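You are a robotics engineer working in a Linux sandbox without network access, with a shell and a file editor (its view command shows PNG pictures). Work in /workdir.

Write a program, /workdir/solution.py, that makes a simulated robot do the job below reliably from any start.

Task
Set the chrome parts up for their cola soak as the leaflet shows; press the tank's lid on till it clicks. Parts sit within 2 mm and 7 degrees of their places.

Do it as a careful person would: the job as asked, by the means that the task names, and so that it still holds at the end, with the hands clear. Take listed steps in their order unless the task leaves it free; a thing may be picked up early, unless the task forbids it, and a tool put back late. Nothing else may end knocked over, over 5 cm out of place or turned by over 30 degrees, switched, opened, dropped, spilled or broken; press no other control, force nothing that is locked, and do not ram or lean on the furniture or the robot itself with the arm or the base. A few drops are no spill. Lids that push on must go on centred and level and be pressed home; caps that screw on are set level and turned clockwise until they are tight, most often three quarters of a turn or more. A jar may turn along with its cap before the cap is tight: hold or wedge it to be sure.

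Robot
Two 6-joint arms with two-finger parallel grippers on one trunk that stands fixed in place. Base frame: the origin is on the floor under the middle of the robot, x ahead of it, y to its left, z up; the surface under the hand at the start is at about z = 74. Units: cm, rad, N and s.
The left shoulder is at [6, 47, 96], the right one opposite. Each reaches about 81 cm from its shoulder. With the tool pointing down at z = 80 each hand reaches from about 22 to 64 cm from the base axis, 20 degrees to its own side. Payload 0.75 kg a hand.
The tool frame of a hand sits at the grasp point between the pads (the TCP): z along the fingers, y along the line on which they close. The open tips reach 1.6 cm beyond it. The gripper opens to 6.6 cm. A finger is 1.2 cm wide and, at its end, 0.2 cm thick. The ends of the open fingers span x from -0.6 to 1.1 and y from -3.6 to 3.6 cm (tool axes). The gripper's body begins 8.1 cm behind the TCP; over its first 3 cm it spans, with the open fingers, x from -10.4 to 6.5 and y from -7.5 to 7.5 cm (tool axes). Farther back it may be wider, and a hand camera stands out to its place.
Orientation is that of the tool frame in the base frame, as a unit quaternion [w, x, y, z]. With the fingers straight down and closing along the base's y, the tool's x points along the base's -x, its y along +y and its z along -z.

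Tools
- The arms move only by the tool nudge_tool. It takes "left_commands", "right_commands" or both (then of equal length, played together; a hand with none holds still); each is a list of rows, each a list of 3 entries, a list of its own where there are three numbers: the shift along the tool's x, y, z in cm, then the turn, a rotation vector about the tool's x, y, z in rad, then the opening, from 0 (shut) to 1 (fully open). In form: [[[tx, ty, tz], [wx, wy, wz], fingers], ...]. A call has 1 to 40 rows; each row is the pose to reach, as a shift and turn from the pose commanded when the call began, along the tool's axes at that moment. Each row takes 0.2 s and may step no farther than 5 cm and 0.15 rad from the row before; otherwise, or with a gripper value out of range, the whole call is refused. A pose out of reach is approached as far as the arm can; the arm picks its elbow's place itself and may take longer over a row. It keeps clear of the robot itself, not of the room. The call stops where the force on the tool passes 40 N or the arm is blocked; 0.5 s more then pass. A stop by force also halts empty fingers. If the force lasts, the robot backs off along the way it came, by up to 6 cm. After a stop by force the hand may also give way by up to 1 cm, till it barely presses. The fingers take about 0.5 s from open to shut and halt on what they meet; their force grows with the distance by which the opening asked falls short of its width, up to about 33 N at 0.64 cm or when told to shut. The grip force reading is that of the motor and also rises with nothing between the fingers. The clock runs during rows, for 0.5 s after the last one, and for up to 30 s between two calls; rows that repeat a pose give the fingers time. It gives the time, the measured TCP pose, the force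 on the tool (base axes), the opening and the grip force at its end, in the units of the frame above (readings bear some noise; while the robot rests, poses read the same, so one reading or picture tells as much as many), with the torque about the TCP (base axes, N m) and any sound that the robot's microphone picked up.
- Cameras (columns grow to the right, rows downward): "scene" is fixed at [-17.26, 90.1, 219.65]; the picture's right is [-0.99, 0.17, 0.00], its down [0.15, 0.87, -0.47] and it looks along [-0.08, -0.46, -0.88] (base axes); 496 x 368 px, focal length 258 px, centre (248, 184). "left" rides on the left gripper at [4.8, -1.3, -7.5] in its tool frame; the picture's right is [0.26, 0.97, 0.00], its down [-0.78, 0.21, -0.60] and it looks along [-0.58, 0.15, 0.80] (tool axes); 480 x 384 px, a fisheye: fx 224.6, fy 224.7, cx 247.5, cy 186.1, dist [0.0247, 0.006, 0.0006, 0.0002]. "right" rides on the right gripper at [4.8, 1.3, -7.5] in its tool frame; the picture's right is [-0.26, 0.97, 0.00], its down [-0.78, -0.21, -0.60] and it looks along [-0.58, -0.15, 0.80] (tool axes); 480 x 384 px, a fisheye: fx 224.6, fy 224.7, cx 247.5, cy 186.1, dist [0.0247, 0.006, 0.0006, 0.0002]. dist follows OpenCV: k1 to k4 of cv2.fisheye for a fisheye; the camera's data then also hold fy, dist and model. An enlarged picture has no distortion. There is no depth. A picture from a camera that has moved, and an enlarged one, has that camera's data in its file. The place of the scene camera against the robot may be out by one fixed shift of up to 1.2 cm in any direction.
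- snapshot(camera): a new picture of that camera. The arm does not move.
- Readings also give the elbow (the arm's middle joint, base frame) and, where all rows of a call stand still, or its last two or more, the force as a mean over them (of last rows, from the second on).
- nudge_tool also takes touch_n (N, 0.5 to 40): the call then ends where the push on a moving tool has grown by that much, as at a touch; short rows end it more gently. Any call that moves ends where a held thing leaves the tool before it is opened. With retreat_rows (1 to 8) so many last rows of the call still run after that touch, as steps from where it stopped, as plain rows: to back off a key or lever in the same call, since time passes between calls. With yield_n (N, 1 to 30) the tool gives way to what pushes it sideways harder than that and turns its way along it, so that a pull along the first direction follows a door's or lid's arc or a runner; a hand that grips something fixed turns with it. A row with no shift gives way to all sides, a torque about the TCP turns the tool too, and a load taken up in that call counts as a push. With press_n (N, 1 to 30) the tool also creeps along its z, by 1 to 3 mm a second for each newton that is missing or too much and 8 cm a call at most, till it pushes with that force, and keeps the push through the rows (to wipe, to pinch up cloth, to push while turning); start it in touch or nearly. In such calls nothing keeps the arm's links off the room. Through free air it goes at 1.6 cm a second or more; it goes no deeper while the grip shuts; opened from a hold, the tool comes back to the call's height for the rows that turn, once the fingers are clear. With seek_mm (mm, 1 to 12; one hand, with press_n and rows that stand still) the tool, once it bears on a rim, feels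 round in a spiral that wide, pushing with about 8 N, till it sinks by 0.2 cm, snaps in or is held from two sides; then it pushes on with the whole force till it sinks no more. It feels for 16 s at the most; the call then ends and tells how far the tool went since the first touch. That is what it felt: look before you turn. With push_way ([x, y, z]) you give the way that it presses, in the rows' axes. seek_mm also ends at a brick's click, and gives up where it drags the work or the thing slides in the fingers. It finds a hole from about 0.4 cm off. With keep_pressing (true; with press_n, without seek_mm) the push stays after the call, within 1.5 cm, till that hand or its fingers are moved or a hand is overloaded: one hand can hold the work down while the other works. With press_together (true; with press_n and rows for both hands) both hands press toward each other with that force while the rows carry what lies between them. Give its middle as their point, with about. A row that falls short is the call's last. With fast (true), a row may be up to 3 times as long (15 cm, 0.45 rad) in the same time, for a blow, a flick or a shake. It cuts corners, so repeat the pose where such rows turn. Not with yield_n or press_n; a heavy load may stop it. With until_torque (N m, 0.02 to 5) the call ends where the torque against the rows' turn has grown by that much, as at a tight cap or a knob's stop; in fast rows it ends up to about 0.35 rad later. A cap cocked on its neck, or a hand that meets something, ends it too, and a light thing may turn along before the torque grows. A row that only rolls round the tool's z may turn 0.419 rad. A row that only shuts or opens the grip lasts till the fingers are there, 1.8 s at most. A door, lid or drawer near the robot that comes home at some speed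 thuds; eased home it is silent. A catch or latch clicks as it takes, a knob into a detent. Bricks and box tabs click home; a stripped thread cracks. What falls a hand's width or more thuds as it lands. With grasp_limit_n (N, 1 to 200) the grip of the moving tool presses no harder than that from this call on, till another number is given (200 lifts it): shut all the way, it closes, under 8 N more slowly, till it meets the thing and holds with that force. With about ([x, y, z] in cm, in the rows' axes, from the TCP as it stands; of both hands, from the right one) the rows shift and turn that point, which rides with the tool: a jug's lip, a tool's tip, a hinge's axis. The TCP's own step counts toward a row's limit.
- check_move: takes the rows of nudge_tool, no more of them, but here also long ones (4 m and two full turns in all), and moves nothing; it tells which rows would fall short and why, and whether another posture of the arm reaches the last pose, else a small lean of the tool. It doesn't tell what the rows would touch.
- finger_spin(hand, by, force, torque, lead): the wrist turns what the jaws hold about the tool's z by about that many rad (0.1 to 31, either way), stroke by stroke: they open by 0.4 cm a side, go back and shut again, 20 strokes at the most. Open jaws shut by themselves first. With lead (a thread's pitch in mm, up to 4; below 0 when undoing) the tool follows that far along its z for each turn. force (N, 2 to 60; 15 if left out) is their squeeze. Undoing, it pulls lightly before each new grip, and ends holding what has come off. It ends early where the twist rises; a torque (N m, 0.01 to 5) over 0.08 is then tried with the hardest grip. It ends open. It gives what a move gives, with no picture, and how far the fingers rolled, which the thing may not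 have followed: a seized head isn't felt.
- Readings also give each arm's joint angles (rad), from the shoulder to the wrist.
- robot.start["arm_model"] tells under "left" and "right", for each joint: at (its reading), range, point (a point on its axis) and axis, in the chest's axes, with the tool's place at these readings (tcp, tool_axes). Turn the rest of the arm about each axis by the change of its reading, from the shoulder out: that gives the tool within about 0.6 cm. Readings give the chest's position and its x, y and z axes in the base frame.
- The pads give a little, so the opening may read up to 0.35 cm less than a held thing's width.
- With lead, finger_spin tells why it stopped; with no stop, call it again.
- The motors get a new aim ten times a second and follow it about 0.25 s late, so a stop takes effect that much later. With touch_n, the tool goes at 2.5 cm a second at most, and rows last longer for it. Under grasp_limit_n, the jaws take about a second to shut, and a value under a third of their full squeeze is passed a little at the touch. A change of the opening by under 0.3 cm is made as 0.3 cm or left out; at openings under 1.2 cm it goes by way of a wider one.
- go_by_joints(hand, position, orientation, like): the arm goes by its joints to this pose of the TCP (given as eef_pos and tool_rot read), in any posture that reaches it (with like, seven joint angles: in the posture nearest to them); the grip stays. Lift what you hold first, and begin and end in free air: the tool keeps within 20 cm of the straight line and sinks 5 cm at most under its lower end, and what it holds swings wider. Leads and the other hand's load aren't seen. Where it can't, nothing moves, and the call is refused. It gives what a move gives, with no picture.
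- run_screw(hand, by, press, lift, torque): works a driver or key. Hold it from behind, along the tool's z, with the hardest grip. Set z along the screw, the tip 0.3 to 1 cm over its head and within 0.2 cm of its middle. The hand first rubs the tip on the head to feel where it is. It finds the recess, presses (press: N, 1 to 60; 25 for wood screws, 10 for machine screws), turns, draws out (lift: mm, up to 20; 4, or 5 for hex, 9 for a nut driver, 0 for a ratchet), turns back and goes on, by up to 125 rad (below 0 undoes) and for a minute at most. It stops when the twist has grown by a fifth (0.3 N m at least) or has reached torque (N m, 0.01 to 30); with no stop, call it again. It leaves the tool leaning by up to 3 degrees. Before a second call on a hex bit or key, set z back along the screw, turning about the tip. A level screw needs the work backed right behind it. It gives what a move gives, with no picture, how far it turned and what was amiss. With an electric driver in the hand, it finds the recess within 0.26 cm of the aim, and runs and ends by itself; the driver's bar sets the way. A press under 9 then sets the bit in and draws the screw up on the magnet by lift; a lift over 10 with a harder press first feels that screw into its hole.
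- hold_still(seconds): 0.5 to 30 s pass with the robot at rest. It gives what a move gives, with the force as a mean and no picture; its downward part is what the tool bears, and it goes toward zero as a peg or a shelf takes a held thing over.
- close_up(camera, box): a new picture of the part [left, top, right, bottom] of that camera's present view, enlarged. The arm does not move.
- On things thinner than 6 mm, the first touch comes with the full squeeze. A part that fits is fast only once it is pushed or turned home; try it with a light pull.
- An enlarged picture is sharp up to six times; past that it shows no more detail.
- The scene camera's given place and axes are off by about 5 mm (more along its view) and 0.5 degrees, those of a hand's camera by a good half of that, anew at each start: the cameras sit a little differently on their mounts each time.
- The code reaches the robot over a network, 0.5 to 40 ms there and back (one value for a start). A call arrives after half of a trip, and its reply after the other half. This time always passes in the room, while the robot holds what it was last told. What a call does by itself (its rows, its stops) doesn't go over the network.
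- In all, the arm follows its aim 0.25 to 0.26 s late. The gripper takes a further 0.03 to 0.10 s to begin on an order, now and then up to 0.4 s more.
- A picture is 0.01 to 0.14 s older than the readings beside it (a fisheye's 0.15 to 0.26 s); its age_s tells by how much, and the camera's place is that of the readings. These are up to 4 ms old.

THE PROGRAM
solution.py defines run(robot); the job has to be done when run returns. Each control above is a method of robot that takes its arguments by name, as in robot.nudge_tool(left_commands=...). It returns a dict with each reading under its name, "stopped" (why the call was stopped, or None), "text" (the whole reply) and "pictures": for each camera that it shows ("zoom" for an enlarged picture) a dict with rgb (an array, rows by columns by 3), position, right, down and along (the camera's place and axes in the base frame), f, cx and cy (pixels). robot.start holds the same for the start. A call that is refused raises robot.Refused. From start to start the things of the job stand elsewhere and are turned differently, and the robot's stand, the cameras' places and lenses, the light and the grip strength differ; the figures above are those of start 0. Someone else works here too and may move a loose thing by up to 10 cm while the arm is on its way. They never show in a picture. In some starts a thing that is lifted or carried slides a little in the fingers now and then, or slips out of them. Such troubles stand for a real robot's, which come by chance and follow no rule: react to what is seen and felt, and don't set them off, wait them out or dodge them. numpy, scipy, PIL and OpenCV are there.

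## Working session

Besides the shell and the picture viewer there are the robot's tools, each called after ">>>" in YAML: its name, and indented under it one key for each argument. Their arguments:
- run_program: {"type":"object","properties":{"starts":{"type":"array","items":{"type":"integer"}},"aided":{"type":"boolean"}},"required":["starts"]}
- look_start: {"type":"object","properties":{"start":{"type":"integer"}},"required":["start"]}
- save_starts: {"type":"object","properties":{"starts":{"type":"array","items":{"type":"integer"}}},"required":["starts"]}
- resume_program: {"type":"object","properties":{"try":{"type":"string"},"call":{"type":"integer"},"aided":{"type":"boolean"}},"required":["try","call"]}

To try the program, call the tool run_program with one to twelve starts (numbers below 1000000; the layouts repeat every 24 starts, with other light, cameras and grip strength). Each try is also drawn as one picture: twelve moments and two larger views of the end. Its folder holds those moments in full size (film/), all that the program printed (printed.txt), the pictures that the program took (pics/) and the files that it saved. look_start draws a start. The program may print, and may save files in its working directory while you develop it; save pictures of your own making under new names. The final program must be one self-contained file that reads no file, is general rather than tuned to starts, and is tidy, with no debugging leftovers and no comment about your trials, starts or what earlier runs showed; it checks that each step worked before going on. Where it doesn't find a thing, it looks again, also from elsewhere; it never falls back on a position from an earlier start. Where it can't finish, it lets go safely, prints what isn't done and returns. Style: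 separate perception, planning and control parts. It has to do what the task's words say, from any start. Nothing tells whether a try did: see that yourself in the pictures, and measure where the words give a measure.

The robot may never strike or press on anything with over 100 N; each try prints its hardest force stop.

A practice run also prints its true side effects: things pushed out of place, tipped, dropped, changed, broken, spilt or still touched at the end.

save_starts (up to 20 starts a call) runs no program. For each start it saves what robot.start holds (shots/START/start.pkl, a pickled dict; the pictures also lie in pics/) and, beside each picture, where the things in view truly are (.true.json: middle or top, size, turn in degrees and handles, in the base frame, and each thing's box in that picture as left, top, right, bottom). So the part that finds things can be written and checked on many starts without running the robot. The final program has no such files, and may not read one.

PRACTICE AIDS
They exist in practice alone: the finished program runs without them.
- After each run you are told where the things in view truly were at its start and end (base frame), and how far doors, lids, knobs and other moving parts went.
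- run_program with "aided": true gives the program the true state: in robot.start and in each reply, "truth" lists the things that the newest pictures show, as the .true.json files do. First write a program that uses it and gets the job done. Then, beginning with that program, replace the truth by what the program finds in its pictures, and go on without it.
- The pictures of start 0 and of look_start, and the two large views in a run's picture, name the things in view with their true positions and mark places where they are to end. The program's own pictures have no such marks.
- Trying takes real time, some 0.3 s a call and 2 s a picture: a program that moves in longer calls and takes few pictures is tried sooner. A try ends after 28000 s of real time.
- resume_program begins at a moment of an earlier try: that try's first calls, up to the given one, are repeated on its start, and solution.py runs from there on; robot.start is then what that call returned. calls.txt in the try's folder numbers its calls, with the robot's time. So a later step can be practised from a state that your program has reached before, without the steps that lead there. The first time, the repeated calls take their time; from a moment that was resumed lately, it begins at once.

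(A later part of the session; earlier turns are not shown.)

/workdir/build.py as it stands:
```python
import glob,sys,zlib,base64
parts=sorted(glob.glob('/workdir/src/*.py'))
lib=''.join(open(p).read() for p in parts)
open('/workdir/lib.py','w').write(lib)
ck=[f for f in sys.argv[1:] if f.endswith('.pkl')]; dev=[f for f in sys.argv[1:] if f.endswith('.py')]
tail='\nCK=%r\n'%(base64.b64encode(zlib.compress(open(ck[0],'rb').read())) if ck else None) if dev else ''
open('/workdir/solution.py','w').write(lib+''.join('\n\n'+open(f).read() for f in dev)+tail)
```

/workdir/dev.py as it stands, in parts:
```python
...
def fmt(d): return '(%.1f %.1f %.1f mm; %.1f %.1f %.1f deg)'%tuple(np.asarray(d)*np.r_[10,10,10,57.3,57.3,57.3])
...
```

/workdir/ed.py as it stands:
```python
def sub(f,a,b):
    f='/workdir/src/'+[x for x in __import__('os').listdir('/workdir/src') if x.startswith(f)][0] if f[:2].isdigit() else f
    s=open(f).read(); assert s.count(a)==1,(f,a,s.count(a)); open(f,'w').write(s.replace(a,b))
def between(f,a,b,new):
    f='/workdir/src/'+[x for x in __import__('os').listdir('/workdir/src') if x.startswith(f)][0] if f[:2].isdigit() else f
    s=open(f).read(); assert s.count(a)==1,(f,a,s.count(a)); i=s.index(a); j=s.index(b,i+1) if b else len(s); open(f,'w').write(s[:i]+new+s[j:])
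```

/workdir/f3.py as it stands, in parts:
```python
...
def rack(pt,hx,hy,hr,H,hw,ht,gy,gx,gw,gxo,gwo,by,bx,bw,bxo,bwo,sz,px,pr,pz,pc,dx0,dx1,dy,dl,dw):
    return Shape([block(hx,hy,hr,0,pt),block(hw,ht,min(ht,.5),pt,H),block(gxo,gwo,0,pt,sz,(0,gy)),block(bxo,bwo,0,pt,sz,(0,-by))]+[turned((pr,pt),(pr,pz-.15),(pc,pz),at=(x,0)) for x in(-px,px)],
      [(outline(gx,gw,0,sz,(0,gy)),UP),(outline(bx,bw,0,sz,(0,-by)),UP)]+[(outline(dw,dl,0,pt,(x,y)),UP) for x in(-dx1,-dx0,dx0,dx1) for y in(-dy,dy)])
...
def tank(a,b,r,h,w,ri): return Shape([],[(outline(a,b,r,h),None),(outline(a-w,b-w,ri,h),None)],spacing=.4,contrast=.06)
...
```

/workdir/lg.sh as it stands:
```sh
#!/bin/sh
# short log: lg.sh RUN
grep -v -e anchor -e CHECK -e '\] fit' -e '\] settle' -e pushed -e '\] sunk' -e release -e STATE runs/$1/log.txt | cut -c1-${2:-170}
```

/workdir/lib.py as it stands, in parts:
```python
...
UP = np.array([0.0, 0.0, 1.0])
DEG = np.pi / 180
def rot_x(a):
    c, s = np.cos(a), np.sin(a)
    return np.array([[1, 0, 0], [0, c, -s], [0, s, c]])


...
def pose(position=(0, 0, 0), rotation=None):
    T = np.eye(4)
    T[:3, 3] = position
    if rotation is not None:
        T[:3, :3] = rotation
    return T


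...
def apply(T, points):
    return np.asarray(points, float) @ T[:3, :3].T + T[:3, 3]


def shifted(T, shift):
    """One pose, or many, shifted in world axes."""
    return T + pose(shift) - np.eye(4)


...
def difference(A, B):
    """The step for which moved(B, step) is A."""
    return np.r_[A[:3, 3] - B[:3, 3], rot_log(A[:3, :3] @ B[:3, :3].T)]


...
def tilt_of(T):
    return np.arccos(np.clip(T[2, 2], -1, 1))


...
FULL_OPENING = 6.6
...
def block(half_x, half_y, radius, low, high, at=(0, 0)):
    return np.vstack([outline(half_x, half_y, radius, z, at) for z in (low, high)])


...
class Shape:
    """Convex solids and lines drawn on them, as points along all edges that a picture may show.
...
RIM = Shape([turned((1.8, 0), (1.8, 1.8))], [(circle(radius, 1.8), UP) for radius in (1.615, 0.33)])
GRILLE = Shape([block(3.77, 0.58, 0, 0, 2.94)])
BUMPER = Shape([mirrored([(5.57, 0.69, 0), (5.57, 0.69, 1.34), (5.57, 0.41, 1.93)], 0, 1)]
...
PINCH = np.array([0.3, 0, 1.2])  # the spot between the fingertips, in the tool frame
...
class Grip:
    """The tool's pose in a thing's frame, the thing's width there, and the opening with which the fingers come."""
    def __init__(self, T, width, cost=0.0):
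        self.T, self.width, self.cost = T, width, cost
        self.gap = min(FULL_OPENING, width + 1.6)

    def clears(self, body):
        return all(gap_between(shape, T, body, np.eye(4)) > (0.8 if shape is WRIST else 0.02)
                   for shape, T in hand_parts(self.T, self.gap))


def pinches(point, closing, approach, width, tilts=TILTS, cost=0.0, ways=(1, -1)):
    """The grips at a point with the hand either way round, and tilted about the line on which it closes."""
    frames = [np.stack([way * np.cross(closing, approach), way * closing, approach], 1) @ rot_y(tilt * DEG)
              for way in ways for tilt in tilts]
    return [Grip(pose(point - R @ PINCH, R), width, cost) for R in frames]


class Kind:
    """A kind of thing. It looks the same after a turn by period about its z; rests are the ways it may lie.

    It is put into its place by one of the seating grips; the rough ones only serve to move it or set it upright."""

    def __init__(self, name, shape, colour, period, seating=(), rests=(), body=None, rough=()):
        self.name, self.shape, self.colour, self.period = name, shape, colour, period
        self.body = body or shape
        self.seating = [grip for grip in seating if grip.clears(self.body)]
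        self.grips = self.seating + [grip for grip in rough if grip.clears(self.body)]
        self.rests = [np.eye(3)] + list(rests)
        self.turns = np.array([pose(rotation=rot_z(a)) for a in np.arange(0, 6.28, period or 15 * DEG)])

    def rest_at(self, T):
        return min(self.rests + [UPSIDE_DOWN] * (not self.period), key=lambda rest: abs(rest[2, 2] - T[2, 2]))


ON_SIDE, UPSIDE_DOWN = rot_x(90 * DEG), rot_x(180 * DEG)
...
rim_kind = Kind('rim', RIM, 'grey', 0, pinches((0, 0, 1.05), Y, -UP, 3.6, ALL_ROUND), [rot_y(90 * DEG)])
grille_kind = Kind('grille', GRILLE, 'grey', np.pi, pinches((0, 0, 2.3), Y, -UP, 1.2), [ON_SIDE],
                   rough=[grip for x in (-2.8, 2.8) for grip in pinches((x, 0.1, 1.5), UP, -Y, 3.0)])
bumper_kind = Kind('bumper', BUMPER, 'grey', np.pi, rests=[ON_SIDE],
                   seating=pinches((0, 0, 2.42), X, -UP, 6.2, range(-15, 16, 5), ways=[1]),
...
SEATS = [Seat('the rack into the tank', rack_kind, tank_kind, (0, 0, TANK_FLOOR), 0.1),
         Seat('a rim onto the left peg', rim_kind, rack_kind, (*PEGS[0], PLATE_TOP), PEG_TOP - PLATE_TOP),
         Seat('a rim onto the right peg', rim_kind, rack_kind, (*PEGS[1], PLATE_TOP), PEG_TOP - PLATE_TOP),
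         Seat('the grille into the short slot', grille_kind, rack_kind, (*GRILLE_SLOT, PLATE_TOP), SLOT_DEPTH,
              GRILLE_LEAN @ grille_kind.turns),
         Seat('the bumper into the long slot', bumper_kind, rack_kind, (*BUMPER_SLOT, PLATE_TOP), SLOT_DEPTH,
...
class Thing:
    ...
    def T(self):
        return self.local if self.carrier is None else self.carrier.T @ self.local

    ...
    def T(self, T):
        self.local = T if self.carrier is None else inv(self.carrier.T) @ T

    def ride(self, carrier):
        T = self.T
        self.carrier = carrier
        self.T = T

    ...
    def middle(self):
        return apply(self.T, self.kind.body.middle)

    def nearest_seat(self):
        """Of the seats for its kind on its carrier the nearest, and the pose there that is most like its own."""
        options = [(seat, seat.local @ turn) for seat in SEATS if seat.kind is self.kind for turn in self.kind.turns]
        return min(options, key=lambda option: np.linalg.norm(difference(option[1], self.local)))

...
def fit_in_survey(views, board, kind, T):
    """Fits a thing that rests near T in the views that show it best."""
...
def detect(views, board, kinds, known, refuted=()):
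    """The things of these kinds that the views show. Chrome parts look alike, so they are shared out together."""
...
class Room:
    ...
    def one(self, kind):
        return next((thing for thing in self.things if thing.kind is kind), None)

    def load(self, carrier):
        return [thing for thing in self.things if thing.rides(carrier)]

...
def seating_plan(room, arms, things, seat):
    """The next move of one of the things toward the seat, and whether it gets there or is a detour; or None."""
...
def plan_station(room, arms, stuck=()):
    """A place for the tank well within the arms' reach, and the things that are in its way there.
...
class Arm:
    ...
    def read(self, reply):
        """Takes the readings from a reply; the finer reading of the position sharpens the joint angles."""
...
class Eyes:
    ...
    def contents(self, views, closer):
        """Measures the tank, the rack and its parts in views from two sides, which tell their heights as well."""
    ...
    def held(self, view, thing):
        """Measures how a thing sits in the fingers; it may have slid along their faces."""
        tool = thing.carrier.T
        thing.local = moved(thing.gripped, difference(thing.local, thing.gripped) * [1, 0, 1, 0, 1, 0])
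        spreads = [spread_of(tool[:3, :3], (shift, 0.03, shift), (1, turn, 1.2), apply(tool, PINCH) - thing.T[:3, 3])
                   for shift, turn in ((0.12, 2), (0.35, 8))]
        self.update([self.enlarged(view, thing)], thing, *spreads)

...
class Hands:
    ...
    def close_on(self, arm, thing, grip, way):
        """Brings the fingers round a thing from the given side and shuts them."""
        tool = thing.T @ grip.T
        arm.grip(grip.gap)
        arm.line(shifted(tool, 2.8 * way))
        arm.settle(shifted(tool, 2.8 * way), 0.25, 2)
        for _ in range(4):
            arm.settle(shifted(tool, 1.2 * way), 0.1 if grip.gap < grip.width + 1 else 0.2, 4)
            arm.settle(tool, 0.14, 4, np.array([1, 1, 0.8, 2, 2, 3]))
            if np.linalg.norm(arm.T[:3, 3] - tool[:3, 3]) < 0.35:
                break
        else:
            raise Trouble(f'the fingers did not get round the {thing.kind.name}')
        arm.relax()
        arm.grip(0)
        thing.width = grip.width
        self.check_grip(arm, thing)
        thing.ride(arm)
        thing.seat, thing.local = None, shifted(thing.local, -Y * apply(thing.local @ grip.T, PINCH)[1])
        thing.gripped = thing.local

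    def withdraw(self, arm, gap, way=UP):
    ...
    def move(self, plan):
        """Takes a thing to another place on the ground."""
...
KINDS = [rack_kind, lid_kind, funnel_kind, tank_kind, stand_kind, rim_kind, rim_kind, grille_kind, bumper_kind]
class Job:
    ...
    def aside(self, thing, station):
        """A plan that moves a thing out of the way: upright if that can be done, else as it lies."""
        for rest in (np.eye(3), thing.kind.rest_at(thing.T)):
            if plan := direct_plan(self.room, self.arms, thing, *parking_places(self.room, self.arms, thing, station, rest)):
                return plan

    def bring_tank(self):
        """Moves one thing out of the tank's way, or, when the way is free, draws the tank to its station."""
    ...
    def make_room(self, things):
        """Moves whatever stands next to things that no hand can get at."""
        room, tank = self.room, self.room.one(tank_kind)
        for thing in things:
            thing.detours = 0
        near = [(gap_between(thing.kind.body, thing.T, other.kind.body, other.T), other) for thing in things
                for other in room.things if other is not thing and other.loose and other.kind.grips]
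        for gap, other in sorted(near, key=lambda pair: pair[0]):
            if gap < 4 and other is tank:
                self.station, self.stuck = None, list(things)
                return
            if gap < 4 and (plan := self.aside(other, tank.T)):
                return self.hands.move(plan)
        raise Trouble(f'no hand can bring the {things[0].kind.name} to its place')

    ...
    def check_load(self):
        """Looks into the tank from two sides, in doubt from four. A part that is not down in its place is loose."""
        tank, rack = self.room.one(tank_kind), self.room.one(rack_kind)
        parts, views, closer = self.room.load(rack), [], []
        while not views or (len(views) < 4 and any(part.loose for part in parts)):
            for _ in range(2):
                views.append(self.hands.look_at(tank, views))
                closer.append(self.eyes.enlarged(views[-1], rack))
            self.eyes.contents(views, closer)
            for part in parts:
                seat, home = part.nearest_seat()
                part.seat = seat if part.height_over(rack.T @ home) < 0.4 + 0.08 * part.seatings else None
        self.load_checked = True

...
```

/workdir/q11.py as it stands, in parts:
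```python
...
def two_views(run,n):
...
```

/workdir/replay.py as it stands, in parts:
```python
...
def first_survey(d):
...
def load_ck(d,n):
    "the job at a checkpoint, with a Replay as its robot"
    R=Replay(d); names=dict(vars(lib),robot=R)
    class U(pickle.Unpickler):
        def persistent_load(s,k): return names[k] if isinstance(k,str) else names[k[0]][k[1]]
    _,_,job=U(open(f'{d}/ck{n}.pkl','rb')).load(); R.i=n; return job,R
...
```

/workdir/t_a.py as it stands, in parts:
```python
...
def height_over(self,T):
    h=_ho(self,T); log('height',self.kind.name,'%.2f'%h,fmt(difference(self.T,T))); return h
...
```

```bash
cd /workdir && cp -r src src_bak5 && cat > e1.py <<'EOF'
from ed import *
sub('20',"GRILLE = Shape([block(3.77, 0.58, 0, 0, 2.94)])",
"GRILLE = Shape([np.vstack([block(3.69, 0.475, 0, 0, 3), block(3.81, 0.475, 0, 0.12, 2.88),\n                           block(3.69, 0.595, 0, 0.12, 2.88)])])")
sub('25',"""        self.gap = min(FULL_OPENING, width + 1.6)
""","""        self.gap = min(FULL_OPENING, width + 1.6)
        self.tipping = np.eye(4)

    def leaning(self, angle):
        \"\"\"A form of this grip for cramped places: barely open and leaning, so that the thing tips as the fingers shut.\"\"\"
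        pinch = apply(self.T, PINCH)
        tipping = pose(pinch, rot_x(angle * DEG)) @ pose(-pinch)
        grip = Grip(tipping @ self.T, self.width, 3)
        grip.gap, grip.tipping = self.width + 0.8, tipping
        return grip
""")
sub('25',"""                   rough=[grip for x in (-2.8, 2.8) for grip in pinches((x, 0.1, 1.5), UP, -Y, 3.0)])""",
"""                   rough=[grip for x in (-2.8, 2.8) for grip in pinches((x, 0.1, 1.5), UP, -Y, 3.0)]
                   + [grip.leaning(angle) for grip in pinches((0, 0, 2.3), Y, -UP, 1.2, (-13, 0, 13)) for angle in (7, 13)])""")
sub('80',"""        thing.ride(arm)
        thing.seat, thing.local = None, shifted(thing.local, -Y * apply(thing.local @ grip.T, PINCH)[1])
        thing.gripped = thing.local
""","""        thing.ride(arm)
        thing.gripped = shifted(thing.local @ grip.tipping, -Y * apply(thing.local @ grip.T, PINCH)[1])
        thing.seat, thing.local = None, thing.gripped
""")
sub('75',"for shift, turn in ((0.12, 2), (0.35, 8))]","for shift, turn in ((0.12, 1.5), (0.35, 1.5), (0.35, 8))]")
sub('90',"< 0.4 + 0.08 * part.seatings","< 0.16 + 0.08 * part.seatings")
sub('90',"""            if gap < 4 and other is tank:
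                self.station, self.stuck = None, list(things)
                return
            if gap < 4 and (plan := self.aside(other, tank.T)):
                return self.hands.move(plan)
""","""            if gap > 4:
                break
            if other is not tank and (plan := self.aside(other, tank.T)):
                return self.hands.move(plan)
            if other is tank and not np.allclose(plan_station(room, self.arms, things)[0], tank.T):
                self.stuck = list(things)
                return self.bring_tank()
""")
EOF
python3 e1.py && python3 build.py dev.py t_a.py && cat > q17.py <<'EOF'
from q11 import *
for n in (505,571):
    job,views,closer=two_views('032_start23',n); room=job.room
    job.eyes.contents(views,closer); rack=room.one(rack_kind)
    for p in room.load(rack): print(n,p.kind.name,'%.2f'%p.height_over(rack.T@p.nearest_seat()[1]),fmt(difference(p.local,p.nearest_seat()[1])))
job,R=load_ck('runs/032_start23',593); room=job.room; g=room.one(grille_kind); rack=room.one(rack_kind); L=g.local.copy(); RL=rack.local.copy()
print(len(grille_kind.grips),len(grille_kind.seating))
for dy in (-.3,0,.2,.33):
  for loc in (L,SEATS[3].local,shifted(SEATS[3].local,(0,.3,.63))):
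    rack.local=shifted(RL,(0,dy-RL[1,3],0)); g.local=loc; t=time.time()
    plan,arr=seating_plan(room,job.arms,[g],SEATS[3]); print(dy,arr,plan and (plan.arm.side,round(plan.cost,1),plan.grip.gap,round(tilt_of(plan.grip.tipping)/DEG)),'%.1fs'%(time.time()-t))
EOF
python3 q17.py
```

```text
505 rim 0.02 (-0.0 -0.3 0.2 mm; 0.1 0.1 0.0 deg)
505 grille 0.62 (-2.6 -0.0 3.7 mm; -0.4 3.8 -0.3 deg)
505 rim 0.00 (-0.2 0.1 -0.1 mm; -0.1 -0.4 0.0 deg)
571 rim 0.03 (0.0 -0.4 0.2 mm; 0.3 0.1 0.0 deg)
571 grille 0.55 (-1.8 0.3 3.1 mm; -0.3 3.7 0.0 deg)
571 bumper -0.04 (-0.3 0.3 -0.4 mm; -0.0 0.0 0.0 deg)
571 rim 0.02 (-0.2 -0.1 0.0 mm; 0.3 -0.5 0.0 deg)
90 26
-0.3 False ('right', np.float64(3.8), 2.0, 7) 1.8s
-0.3 False ('right', np.float64(3.8), 2.0, 7) 1.8s
-0.3 False ('right', np.float64(3.9), 2.0, 13) 1.7s
0 False ('right', np.float64(3.9), 2.0, 13) 1.6s
0 False ('right', np.float64(4.4), 2.0, 7) 2.0s
0 False ('right', np.float64(4.1), 2.0, 13) 2.3s
0.2 False ('right', np.float64(4.0), 2.0, 13) 1.9s
0.2 False ('right', np.float64(4.5), 2.0, 13) 2.0s
0.2 False ('right', np.float64(4.8), 2.0, 13) 1.7s
0.33 False ('right', np.float64(4.3), 2.0, 13) 1.8s
0.33 False ('right', np.float64(5.0), 2.0, 13) 1.7s
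0.33 False ('right', np.float64(5.9), 2.0, 13) 1.9s
```

```bash
cd /workdir && python3 build.py dev.py t_a.py runs/032_start23/ck571.pkl && ls -la solution.py
```

```text
-rw-r--r-- 1 agent agent 1687648 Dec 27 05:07 solution.py
```

>>> resume_program:
  try: "032_start23"
  call: 571

```text
start 23: the program ran to its end; ended at 1087 s after 284 calls; force stops 0; side effects: none; picture: runs/033_start23/film.png
truly, at the start (base frame, cm): yellow soak rack middle [36.2, 9.2, 76.8], turned -69.0 degrees; large chrome rim middle [42.4, 28.5, 75.2], turned 87.0 degrees; large chrome rim middle [45.3, -3.8, 75.5], turned -152.0 degrees; large chrome grille middle [38.8, -11.7, 76.1], turned 23.0 degrees; long chrome bumper middle [39.6, -21.5, 75.9], turned 180.0 degrees; small red funnel middle [36.2, -29.0, 76.5], turned -132.0 degrees; blue tank lid middle [59.8, -32.5, 76.0], turned -90.0 degrees; wooden funnel stand middle [45.3, -30.5, 75.6], turned -90.0 degrees; shipping label middle [45.5, -53.0, 81.5], turned -90.0 degrees; glass soak tank middle [57.8, -9.0, 77.7], turned -90.0 degrees; label feeder middle [48.1, -53.0, 77.7], turned -90.0 degrees; green project board middle [64.8, -9.0, 74.3], turned -90.0 degrees
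truly, at the end (base frame, cm): yellow soak rack middle [43.8, -8.9, 77.4], turned -90.0 degrees; large chrome rim middle [43.8, -13.6, 76.4], turned 1.0 degrees; large chrome rim middle [43.9, -4.2, 76.4], turned -95.0 degrees; large chrome grille middle [47.4, -9.0, 77.0], turned -90.0 degrees; long chrome bumper middle [40.3, -8.8, 76.8], turned 90.0 degrees; small red funnel middle [43.8, -9.0, 83.5], turned 29.0 degrees; blue tank lid middle [43.8, -9.0, 81.4], turned -90.0 degrees; shipping label middle [45.5, -53.0, 81.5], turned -90.0 degrees; wooden funnel stand middle [45.3, -30.5, 75.6], turned -90.0 degrees; teal club t-shirt middle [50.5, 44.1, 78.1], its own corners (two of the hem, then the upper outer ends) [[36.9, 48.5, 74.2], [50.5, 45.9, 74.1], [41.9, 36.4, 74.3], [43.5, 52.0, 74.1]], the middle of its top edge [64.4, 43.2, 74.9], 13% lying open; label feeder middle [48.1, -53.0, 77.7], turned -90.0 degrees; glass soak tank middle [43.8, -9.0, 77.7], turned -90.0 degrees; brown carton left wall middle [28.0, -69.0, 74.8], turned to 2.0 degrees (shut 90.0, open 0.0); brown carton left bottom flap middle [19.5, -69.0, 74.8], turned to 0.0 degrees (shut 90.0, open 0.0); brown carton left top flap middle [36.5, -69.0, 74.8], turned to 0.0 degrees (shut 90.0, open 0.0)
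truly, parts that move: brown carton left wall turns from 90 (shut) to 0 (open) degrees: 2 at the start, 2 to 2 on the way, 2 at the end; brown carton left bottom flap turns from 90 (shut) to 0 (open) degrees: 0 at the start, 0 to 0 on the way, 0 at the end; brown carton left top flap turns from 90 (shut) to 0 (open) degrees: 0 at the start, 0 to 0 on the way, 0 at the end; brown carton front top flap turns from 90 (shut) to 0 (open) degrees: 0 at the start, 0 to 0 on the way, 0 at the end
```

```bash
cd /workdir && ./lg.sh 033_start23 150 | grep -v 'height rim'; grep 'grille' runs/033_start23/log.txt | grep '\] fit' | cut -c1-110
```

```text
[571] check_load
[582] height grille 0.58 (0.2 2.0 3.3 mm; 3.7 0.3 0.0 deg)
[582] height bumper -0.04 (0.3 0.4 -0.4 mm; 0.0 0.1 -0.0 deg)
[593] height grille 0.69 (-0.2 2.2 3.9 mm; 4.4 0.5 0.2 deg)
[593] height bumper -0.03 (0.5 0.2 -0.5 mm; 0.1 0.1 0.1 deg)
[593] move right grille 3.9 tilt 13
[593] pick right grille 3.9 tilt 13
[628] pick right grille 0.2 tilt 6
[640] insert right grille grille 
[674] height grille 0.08 (0.3 -0.2 0.1 mm; -1.1 0.2 -0.5 deg)
[679] check_load
[692] height grille 0.08 (0.3 -0.6 0.6 mm; -0.2 0.4 -0.2 deg)
[692] height bumper 0.04 (0.0 -0.1 0.2 mm; -0.2 -0.5 0.1 deg)
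[692] centre_rack
[692] pick right rack 0.2 tilt 6
[705] insert right rack rack 
[720] height rack 0.14 (-0.2 0.6 0.3 mm; 0.2 0.9 -0.2 deg)
[725] check_load
[737] height grille 0.08 (-0.2 -0.7 0.5 mm; -0.3 -0.0 -0.2 deg)
[737] height bumper 0.37 (-0.3 -2.6 2.7 mm; -1.0 0.2 -0.1 deg)
[747] height grille 0.11 (-0.4 -0.4 1.0 mm; -0.2 -0.1 -0.2 deg)
[747] height bumper 0.03 (-0.1 -0.1 0.1 mm; -0.1 0.8 0.3 deg)
[747] pick right lid 0.2 tilt 6
[757] close_lid right lid lid
[787] height lid 0.23 (-8.3 -6.5 1.8 mm; -0.4 0.0 0.9 deg)
[791] TEXT heard: snap
[791] pressed -8.2 -6.4 1.7 p6.0 F7 | -7.8 -6.2 1.3 p10.0 F11 | -7.7 -6.1 1.0 p14.0 F15 | -7.8 -6.2 0.4 p18.0 F16
[798] pick right funnel 0.2 tilt 10
[810] insert right funnel funnel 
[845] height funnel 0.08 (-0.5 -0.1 0.4 mm; -0.2 0.8 1.2 deg)
[582] fit grille q0.42 seen 71 (1.5 -0.1 0.7 mm; 1.6 0.3 -1.2 deg)
[582] fit grille q0.47 seen 73 (0.2 2.0 3.3 mm; 3.7 0.3 0.0 deg)
[593] fit grille q0.43 seen 128 (1.5 -0.1 0.7 mm; 1.4 0.7 -1.5 deg)
[593] fit grille q0.48 seen 135 (-0.2 2.2 3.9 mm; 4.4 0.5 0.2 deg)
[598] fit grille q0.73 seen 34 (-0.4 0.2 -0.1 mm; -0.0 -0.0 0.6 deg)
[598] fit grille q0.73 seen 34 (-0.4 0.2 -0.1 mm; 0.0 -0.0 0.6 deg)
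[614] fit grille held q0.60 seen 28 (-0.0 0.3 0.1 mm; 1.1 -0.7 -0.2 deg)
[614] fit grille held q0.60 seen 28 (-0.0 0.3 0.2 mm; 1.1 -0.7 -0.2 deg)
[614] fit grille held q0.60 seen 28 (0.1 0.3 0.2 mm; 1.1 -0.9 -0.2 deg)
[628] fit grille q0.62 seen 42 (0.3 -0.3 0.0 mm; -0.0 0.0 0.3 deg)
[633] fit grille q0.62 seen 41 (-0.1 0.1 -0.0 mm; 0.2 0.0 0.0 deg)
[633] fit grille q0.62 seen 41 (-0.1 0.1 -0.0 mm; 0.2 0.0 0.0 deg)
[647] fit grille held q0.69 seen 30 (0.8 0.8 -2.1 mm; 0.4 -0.3 -0.0 deg)
[647] fit grille held q0.72 seen 27 (0.8 0.7 -2.7 mm; 0.1 -0.4 -0.0 deg)
[647] fit grille held q0.72 seen 27 (0.8 0.7 -2.7 mm; 0.2 -0.4 -0.0 deg)
[659] fit grille held q0.69 seen 27 (0.6 -0.0 -0.4 mm; -0.1 -0.5 -0.1 deg)
[659] fit grille held q0.69 seen 27 (0.6 -0.1 -0.6 mm; -0.2 -0.6 -0.1 deg)
[659] fit grille held q0.69 seen 27 (0.6 -0.2 -0.7 mm; -0.3 -0.6 -0.1 deg)
[674] fit grille held q0.66 seen 23 (0.2 -0.0 -0.2 mm; -0.1 0.2 -0.1 deg)
[674] fit grille held q0.66 seen 23 (0.2 -0.1 -0.3 mm; -0.2 0.2 -0.1 deg)
[674] fit grille held q0.66 seen 23 (0.2 -0.2 -0.4 mm; -0.4 0.1 -0.0 deg)
[692] fit grille q0.46 seen 69 (0.3 -0.6 0.6 mm; -0.2 0.4 -0.2 deg)
[692] fit grille q0.47 seen 69 (0.2 -0.7 1.0 mm; -0.4 0.3 -0.2 deg)
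[737] fit grille q0.40 seen 69 (-0.2 -0.7 0.5 mm; -0.3 -0.0 -0.2 deg)
[737] fit grille q0.40 seen 70 (-0.4 -0.8 0.9 mm; -0.5 0.0 -0.2 deg)
[747] fit grille q0.47 seen 142 (-0.4 -0.4 1.0 mm; -0.2 -0.1 -0.2 deg)
[747] fit grille q0.48 seen 142 (-0.7 -0.6 1.3 mm; -0.3 -0.0 -0.2 deg)
```

```bash
cd /workdir && python3 - <<'EOF'
from ed import *
sub('90',"< 0.16 + 0.08 * part.seatings","< 0.22 + 0.08 * part.seatings")
EOF
python3 build.py dev.py t_a.py; cat > q18.py <<'EOF'
from replay import *
import sys
for d in sys.argv[1:]:
    try: arms,B,views,tr,off=first_survey(d)
    except Exception as e: print(d,repr(e)); continue
    found=detect(views,B,KINDS,[]); out=[]
    for t in found:
        key={'tank':'tank','rack':'rack','lid':'lid','funnel':'funnel','funnel stand':'stand','rim':'rim','grille':'grille','bumper':'bumper'}[t.kind.name]
        e=min(np.linalg.norm(t.middle[:2]-off-np.array(x['centre'][:2])) for x in tr if x['name'].endswith(key))
        if e>0.4 or key=='grille': out.append('%s %.2f q%.2f'%(key,e,fit_in_survey(views,B,t.kind,t.T).quality))
    print(d,len(found),out,flush=True)
EOF
(python3 q18.py runs/030* runs/025* > v/o1.txt &  python3 q18.py runs/032* runs/026* > v/o2.txt; wait); cat v/o1.txt v/o2.txt
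```

```text
runs/030_start10 9 ['grille 0.05 q0.40']
runs/030_start11 9 ['grille 0.20 q0.33']
runs/030_start13 9 ['grille 0.04 q0.32']
runs/030_start14 9 ['grille 0.06 q0.37']
runs/030_start15 9 ['grille 0.01 q0.36']
runs/030_start16 9 ['grille 0.04 q0.35']
runs/025_start1 8 ['grille 0.05 q0.35']
runs/025_start5 9 ['grille 0.02 q0.28']
runs/025_start9 9 ['grille 0.04 q0.37']
runs/032_start17 9 ['grille 0.06 q0.45']
runs/032_start18 9 ['grille 0.02 q0.36']
runs/032_start19 9 ['grille 0.02 q0.24']
runs/032_start20 9 ['grille 0.03 q0.46']
runs/032_start21 9 ['grille 0.05 q0.36']
runs/032_start23 9 ['grille 0.04 q0.32']
runs/026_start12 9 ['grille 0.04 q0.53']
runs/026_start2 9 ['grille 0.02 q0.38']
runs/026_start22 9 ['grille 0.12 q0.28']
runs/026_start3 9 ['grille 0.04 q0.41']
runs/026_start4 9 ['grille 0.03 q0.43']
runs/026_start6 9 ['grille 0.09 q0.21']
runs/026_start7 9 ['grille 0.11 q0.24']
runs/026_start8 9 ['grille 0.03 q0.41']
```

```bash
cd /workdir && sed 's/^for d in sys.argv\[1:\]:/grille_kind.shape=Shape([block(3.77, 0.58, 0, 0, 2.94)])\nfor d in sys.argv[1:]:/' q18.py > q18b.py; (python3 q18b.py runs/032_start19 runs/026_start6 runs/030_start11 > v/o1.txt &  python3 q18b.py runs/026_start7 runs/026_start22 runs/025_start5 runs/025_start1 > v/o2.txt; wait); cat v/o1.txt v/o2.txt; sed -n 95,172p src/40_find.py
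```

```text
runs/032_start19 9 ['grille 0.23 q0.34']
runs/026_start6 9 ['grille 0.14 q0.32']
runs/030_start11 9 ['grille 0.25 q0.47']
runs/026_start7 9 ['grille 0.10 q0.27']
runs/026_start22 9 ['grille 0.11 q0.33']
runs/025_start5 9 ['grille 0.12 q0.33']
runs/025_start1 8 ['grille 0.06 q0.42']
        levels = np.round(points[:, 2] / 0.5).astype(int)
        radius = np.hypot(points[:, 0], points[:, 1]).max()
        half = int(radius / self.CELL) + 2
        window = tuple(slice(max(0, cells.min() - half), cells.max() + half) for cells in np.nonzero(allowed))
        period = kind.period if abs(rest[2, 2]) > 0.99 else 2 * np.pi
        yaws = np.linspace(0, period, int(period * radius / 0.4) + 1, endpoint=False)
        scores = np.zeros((len(yaws),) + allowed[window].shape, np.float32)
        for score, yaw in zip(scores, yaws):
            cells = np.round(points @ rot_z(yaw).T / self.CELL).astype(int) + half
            bearing = 2 * (np.arctan2(tangents[:, 1], tangents[:, 0]) + yaw)
            for level in set(levels):
                layer = self.layer(level, kind.colour == 'glass')[window]
                for channel, part in enumerate((np.cos(bearing), np.sin(bearing))):
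                    kernel = np.zeros((2 * half + 1,) * 2, np.float32)
                    np.add.at(kernel, (cells[:, 0], cells[:, 1]), part * weights * (levels == level) / weights.sum())
                    score += cv2.filter2D(layer[..., channel], -1, kernel, borderType=cv2.BORDER_CONSTANT)
        best = scores.max(0) * allowed[window]
        peaks = np.argwhere((best == ndimage.maximum_filter(best, 9)) & (best > 0.08))
        peaks = sorted(map(tuple, peaks), key=lambda cell: -best[cell])[:count]
        return [pose(self.spots[window][i, j], rot_z(yaws[scores[:, i, j].argmax()])) @ rest for i, j in peaks]


class Board:
    """The green board's near and side edges, found in the views, and the height of the ground."""

    def __init__(self, views, origin):
        self.origin = origin
        x, y = np.meshgrid(origin[0] + np.arange(21, 69, GRID_PITCH), origin[1] + np.arange(-59, 60, GRID_PITCH),
                           indexing='ij')
        points = np.dstack([x, y, np.full(x.shape, BOARD_Z)]).reshape(-1, 3)
        votes = np.zeros(len(points))
        for view in views:
            seen = in_sight(view, points) & (unit(view.T[:3, 3] - points)[:, 2] > 0.5)
            green = colour_masks(sample(cv2.blur(view.rgb, (5, 5)), view.project(points[seen])[:, None])[:, 0])['green']
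            votes[seen] += np.where(green, 1, -0.6)
        votes = np.sign(votes).reshape(x.shape)
        near = np.cumsum(votes[::-1, abs(y[0]) < 25].sum(1))[::-1].argmax()
        right = np.convolve(votes[near:].sum(0), np.ones(int(BOARD_WIDTH / GRID_PITCH)), 'valid').argmax()
        self.near, self.right = x[near, 0] - GRID_PITCH / 2, y[0, right] - GRID_PITCH / 2
        self.left = self.right + BOARD_WIDTH

    def mute(self, view):
        """Keeps the board's own edges in a picture from being taken for those of a thing."""
        corners = np.array([(70, self.left), (self.near, self.left), (self.near, self.right), (70, self.right)])
        border = np.vstack([np.linspace(a, b, 80) for a, b in zip(corners, corners[1:])])
        for z in (BOARD_Z, TABLE_Z):
            points = np.c_[border, np.full(len(border), z)]
            shown = apply(inv(view.T), points)[:, 2] > 2
            widths = 2 + 0.08 * view.f[0] / np.linalg.norm(points - view.T[:3, 3], axis=1)
            uv = np.round(view.project(points)).astype(int).tolist()
            for k in np.nonzero(shown[1:] & shown[:-1])[0]:
                cv2.line(view.heed, uv[k], uv[k + 1], 0, int(widths[k]))

    def beyond(self, x, y):
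        """How far a spot lies outside the board; below zero on it."""
        return np.maximum(self.near - x, np.maximum(y - self.left, self.right - y))

    def ground(self, x, y, ramp=1e-3):
        return BOARD_Z + (TABLE_Z - BOARD_Z) * np.clip(self.beyond(x, y) / ramp, 0, 1)

    def astride(self, shape, T):
        """Whether a shape lies across the board's edge, or nearly."""
        x, y, _ = apply(T, shape.corners).T
        return np.ptp(np.sign(self.beyond(x, y) + [[-0.8], [0.8]])) > 0

    def rested(self, shape, T):
        """T lowered and tilted till the shape rests on the ground, over the board's edge as the case may be."""
        points = apply(T, np.vstack([shape.corners, shape.points]))
        arms = points[:, :2] - apply(T, shape.middle)[:2]
        lifts = self.ground(points[:, 0], points[:, 1]) - points[:, 2]
        low = points[:, 2] < points[:, 2].min() + 0.7
        arms, lifts = arms[low], lifts[low]
        if np.ptp(self.ground(points[low, 0], points[low, 1])) > 0.3:
            plane = linprog([1, 0, 0], -np.c_[np.ones(len(arms)), arms], -lifts,
                            bounds=[(None, None), (-0.35, 0.35), (-0.35, 0.35)]).x
            foot = np.r_[apply(T, shape.middle)[:2], points[:, 2].min()]
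            return pose(foot + [0, 0, plane[0]], rot_exp([plane[2], -plane[1], 0])) @ shifted(T, -foot)
        return shifted(T, [0, 0, lifts.max()])
```

```bash
cd /workdir && grep -n 'kind.shape' src/40_find.py src/45_detect.py; python3 - <<'EOF'
from ed import *
sub('20',"GRILLE = Shape([np.vstack(","GRILLE_BLOCK = Shape([block(3.77, 0.58, 0, 0, 2.94)])\nGRILLE = Shape([np.vstack(")
sub('25',"""        self.body = body or shape
""","""        self.body = body or shape
        self.coarse = shape if colour == 'glass' else self.body
""")
sub('25',"""    It is put into its place by one""","""    shape is what a close picture shows, coarse what a far one does, and body the room that it takes.
    It is put into its place by one""")
sub('25',"pinches((0, 0, 2.3), Y, -UP, 1.2), [ON_SIDE],","pinches((0, 0, 2.3), Y, -UP, 1.2), [ON_SIDE], GRILLE_BLOCK,")
import re
for f in ('src/40_find.py','src/45_detect.py'):
    s=open(f).read(); open(f,'w').write(s.replace('kind.shape','kind.coarse'))
EOF
python3 build.py dev.py t_a.py; python3 q18.py runs/032_start19; for r in 17 18 19 20 21; do echo == $r; grep -e TROUBLE -e STOP -e REFUSED -e make_room -e hand_over runs/032_start$r/log.txt | cut -c1-200; grep '\] STATE' runs/032_start$r/log.txt | tail -1 | cut -c1-260;  done
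```

```text
src/40_find.py:88:        shape, rest = kind.shape, raised(resting(kind.body, rest), lift)
src/45_detect.py:45:    views = clearest_views(views, kind.shape, T, 4)
src/45_detect.py:46:    fit = fit_shape(kind.shape, T, views, ground_spread(board, kind, T, 0.2, 15 / kind.body.radius), starts=2)
src/45_detect.py:48:        fit.quality *= min(1, chrome_share(views, kind.shape, fit.T) / 0.7)
runs/032_start19 9 ['grille 0.23 q0.34']
== 17
[272] make_room 
[661] STATE ack(0.08 -0.07 0.57 0/0) lid(-0.02 -0.05 5.35 180/0) nel(-0.01 -0.05 1.02 -150/0) rim(4.68 0.03 0.41 -165/0) rim(-4.71 0.02 0.40 0/0) lle(-0.05 3.64 0.39 -0/0) per(0.01 -3.55 0.57 0/0)
== 18
[180] STOP nudge_tool stopped in row 13 (left hand): the held thing left the tool; the commanded pose is now the measured one
[180] TROUBLE Trouble('the left arm was stopped on its way: stopped in row 13 (left hand): the held thing left the tool; the commanded pose is now the measured one')
[640] TROUBLE Trouble('the lid does not show where it should be')
[814] STATE nel(-0.03 -0.03 0.99 -105/0) rim(4.71 -0.01 0.40 0/1) rim(-4.72 0.01 0.40 0/1) lle(0.03 3.64 0.38 -180/0) per(0.00 -3.58 0.36 0/1) ack(-0.03 0.06 0.53 0/0) lid(0.05 -0.07 5.40 0/0)
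== 19
[528] STATE ack(0.04 0.05 0.62 -0/0) lid(0.01 -0.01 5.35 -180/0) nel(0.04 0.00 1.02 15/0) rim(4.68 -0.03 0.41 165/0) rim(-4.67 -0.00 0.44 15/1) lle(0.07 3.64 0.38 0/1) per(0.05 -3.57 0.39 0/0)
== 20
[756] STATE ack(0.04 0.07 0.56 -0/0) lid(0.07 -0.08 5.36 -0/0) nel(-0.08 0.02 1.02 -45/0) rim(4.72 -0.01 0.40 15/0) rim(-4.70 -0.00 0.41 0/0) lle(0.04 3.60 0.40 0/0) per(0.03 -3.64 0.39 0/1)
== 21
[697] STATE ack(-0.03 0.06 0.57 0/0) lid(0.06 0.12 5.37 -180/0) nel(-0.03 0.05 0.99 -0/0) rim(4.70 -0.03 0.39 15/0) rim(-4.72 -0.03 0.39 -15/1) lle(-0.04 3.62 0.40 180/0) per(0.04 -3.55 0.40 0/1)
```

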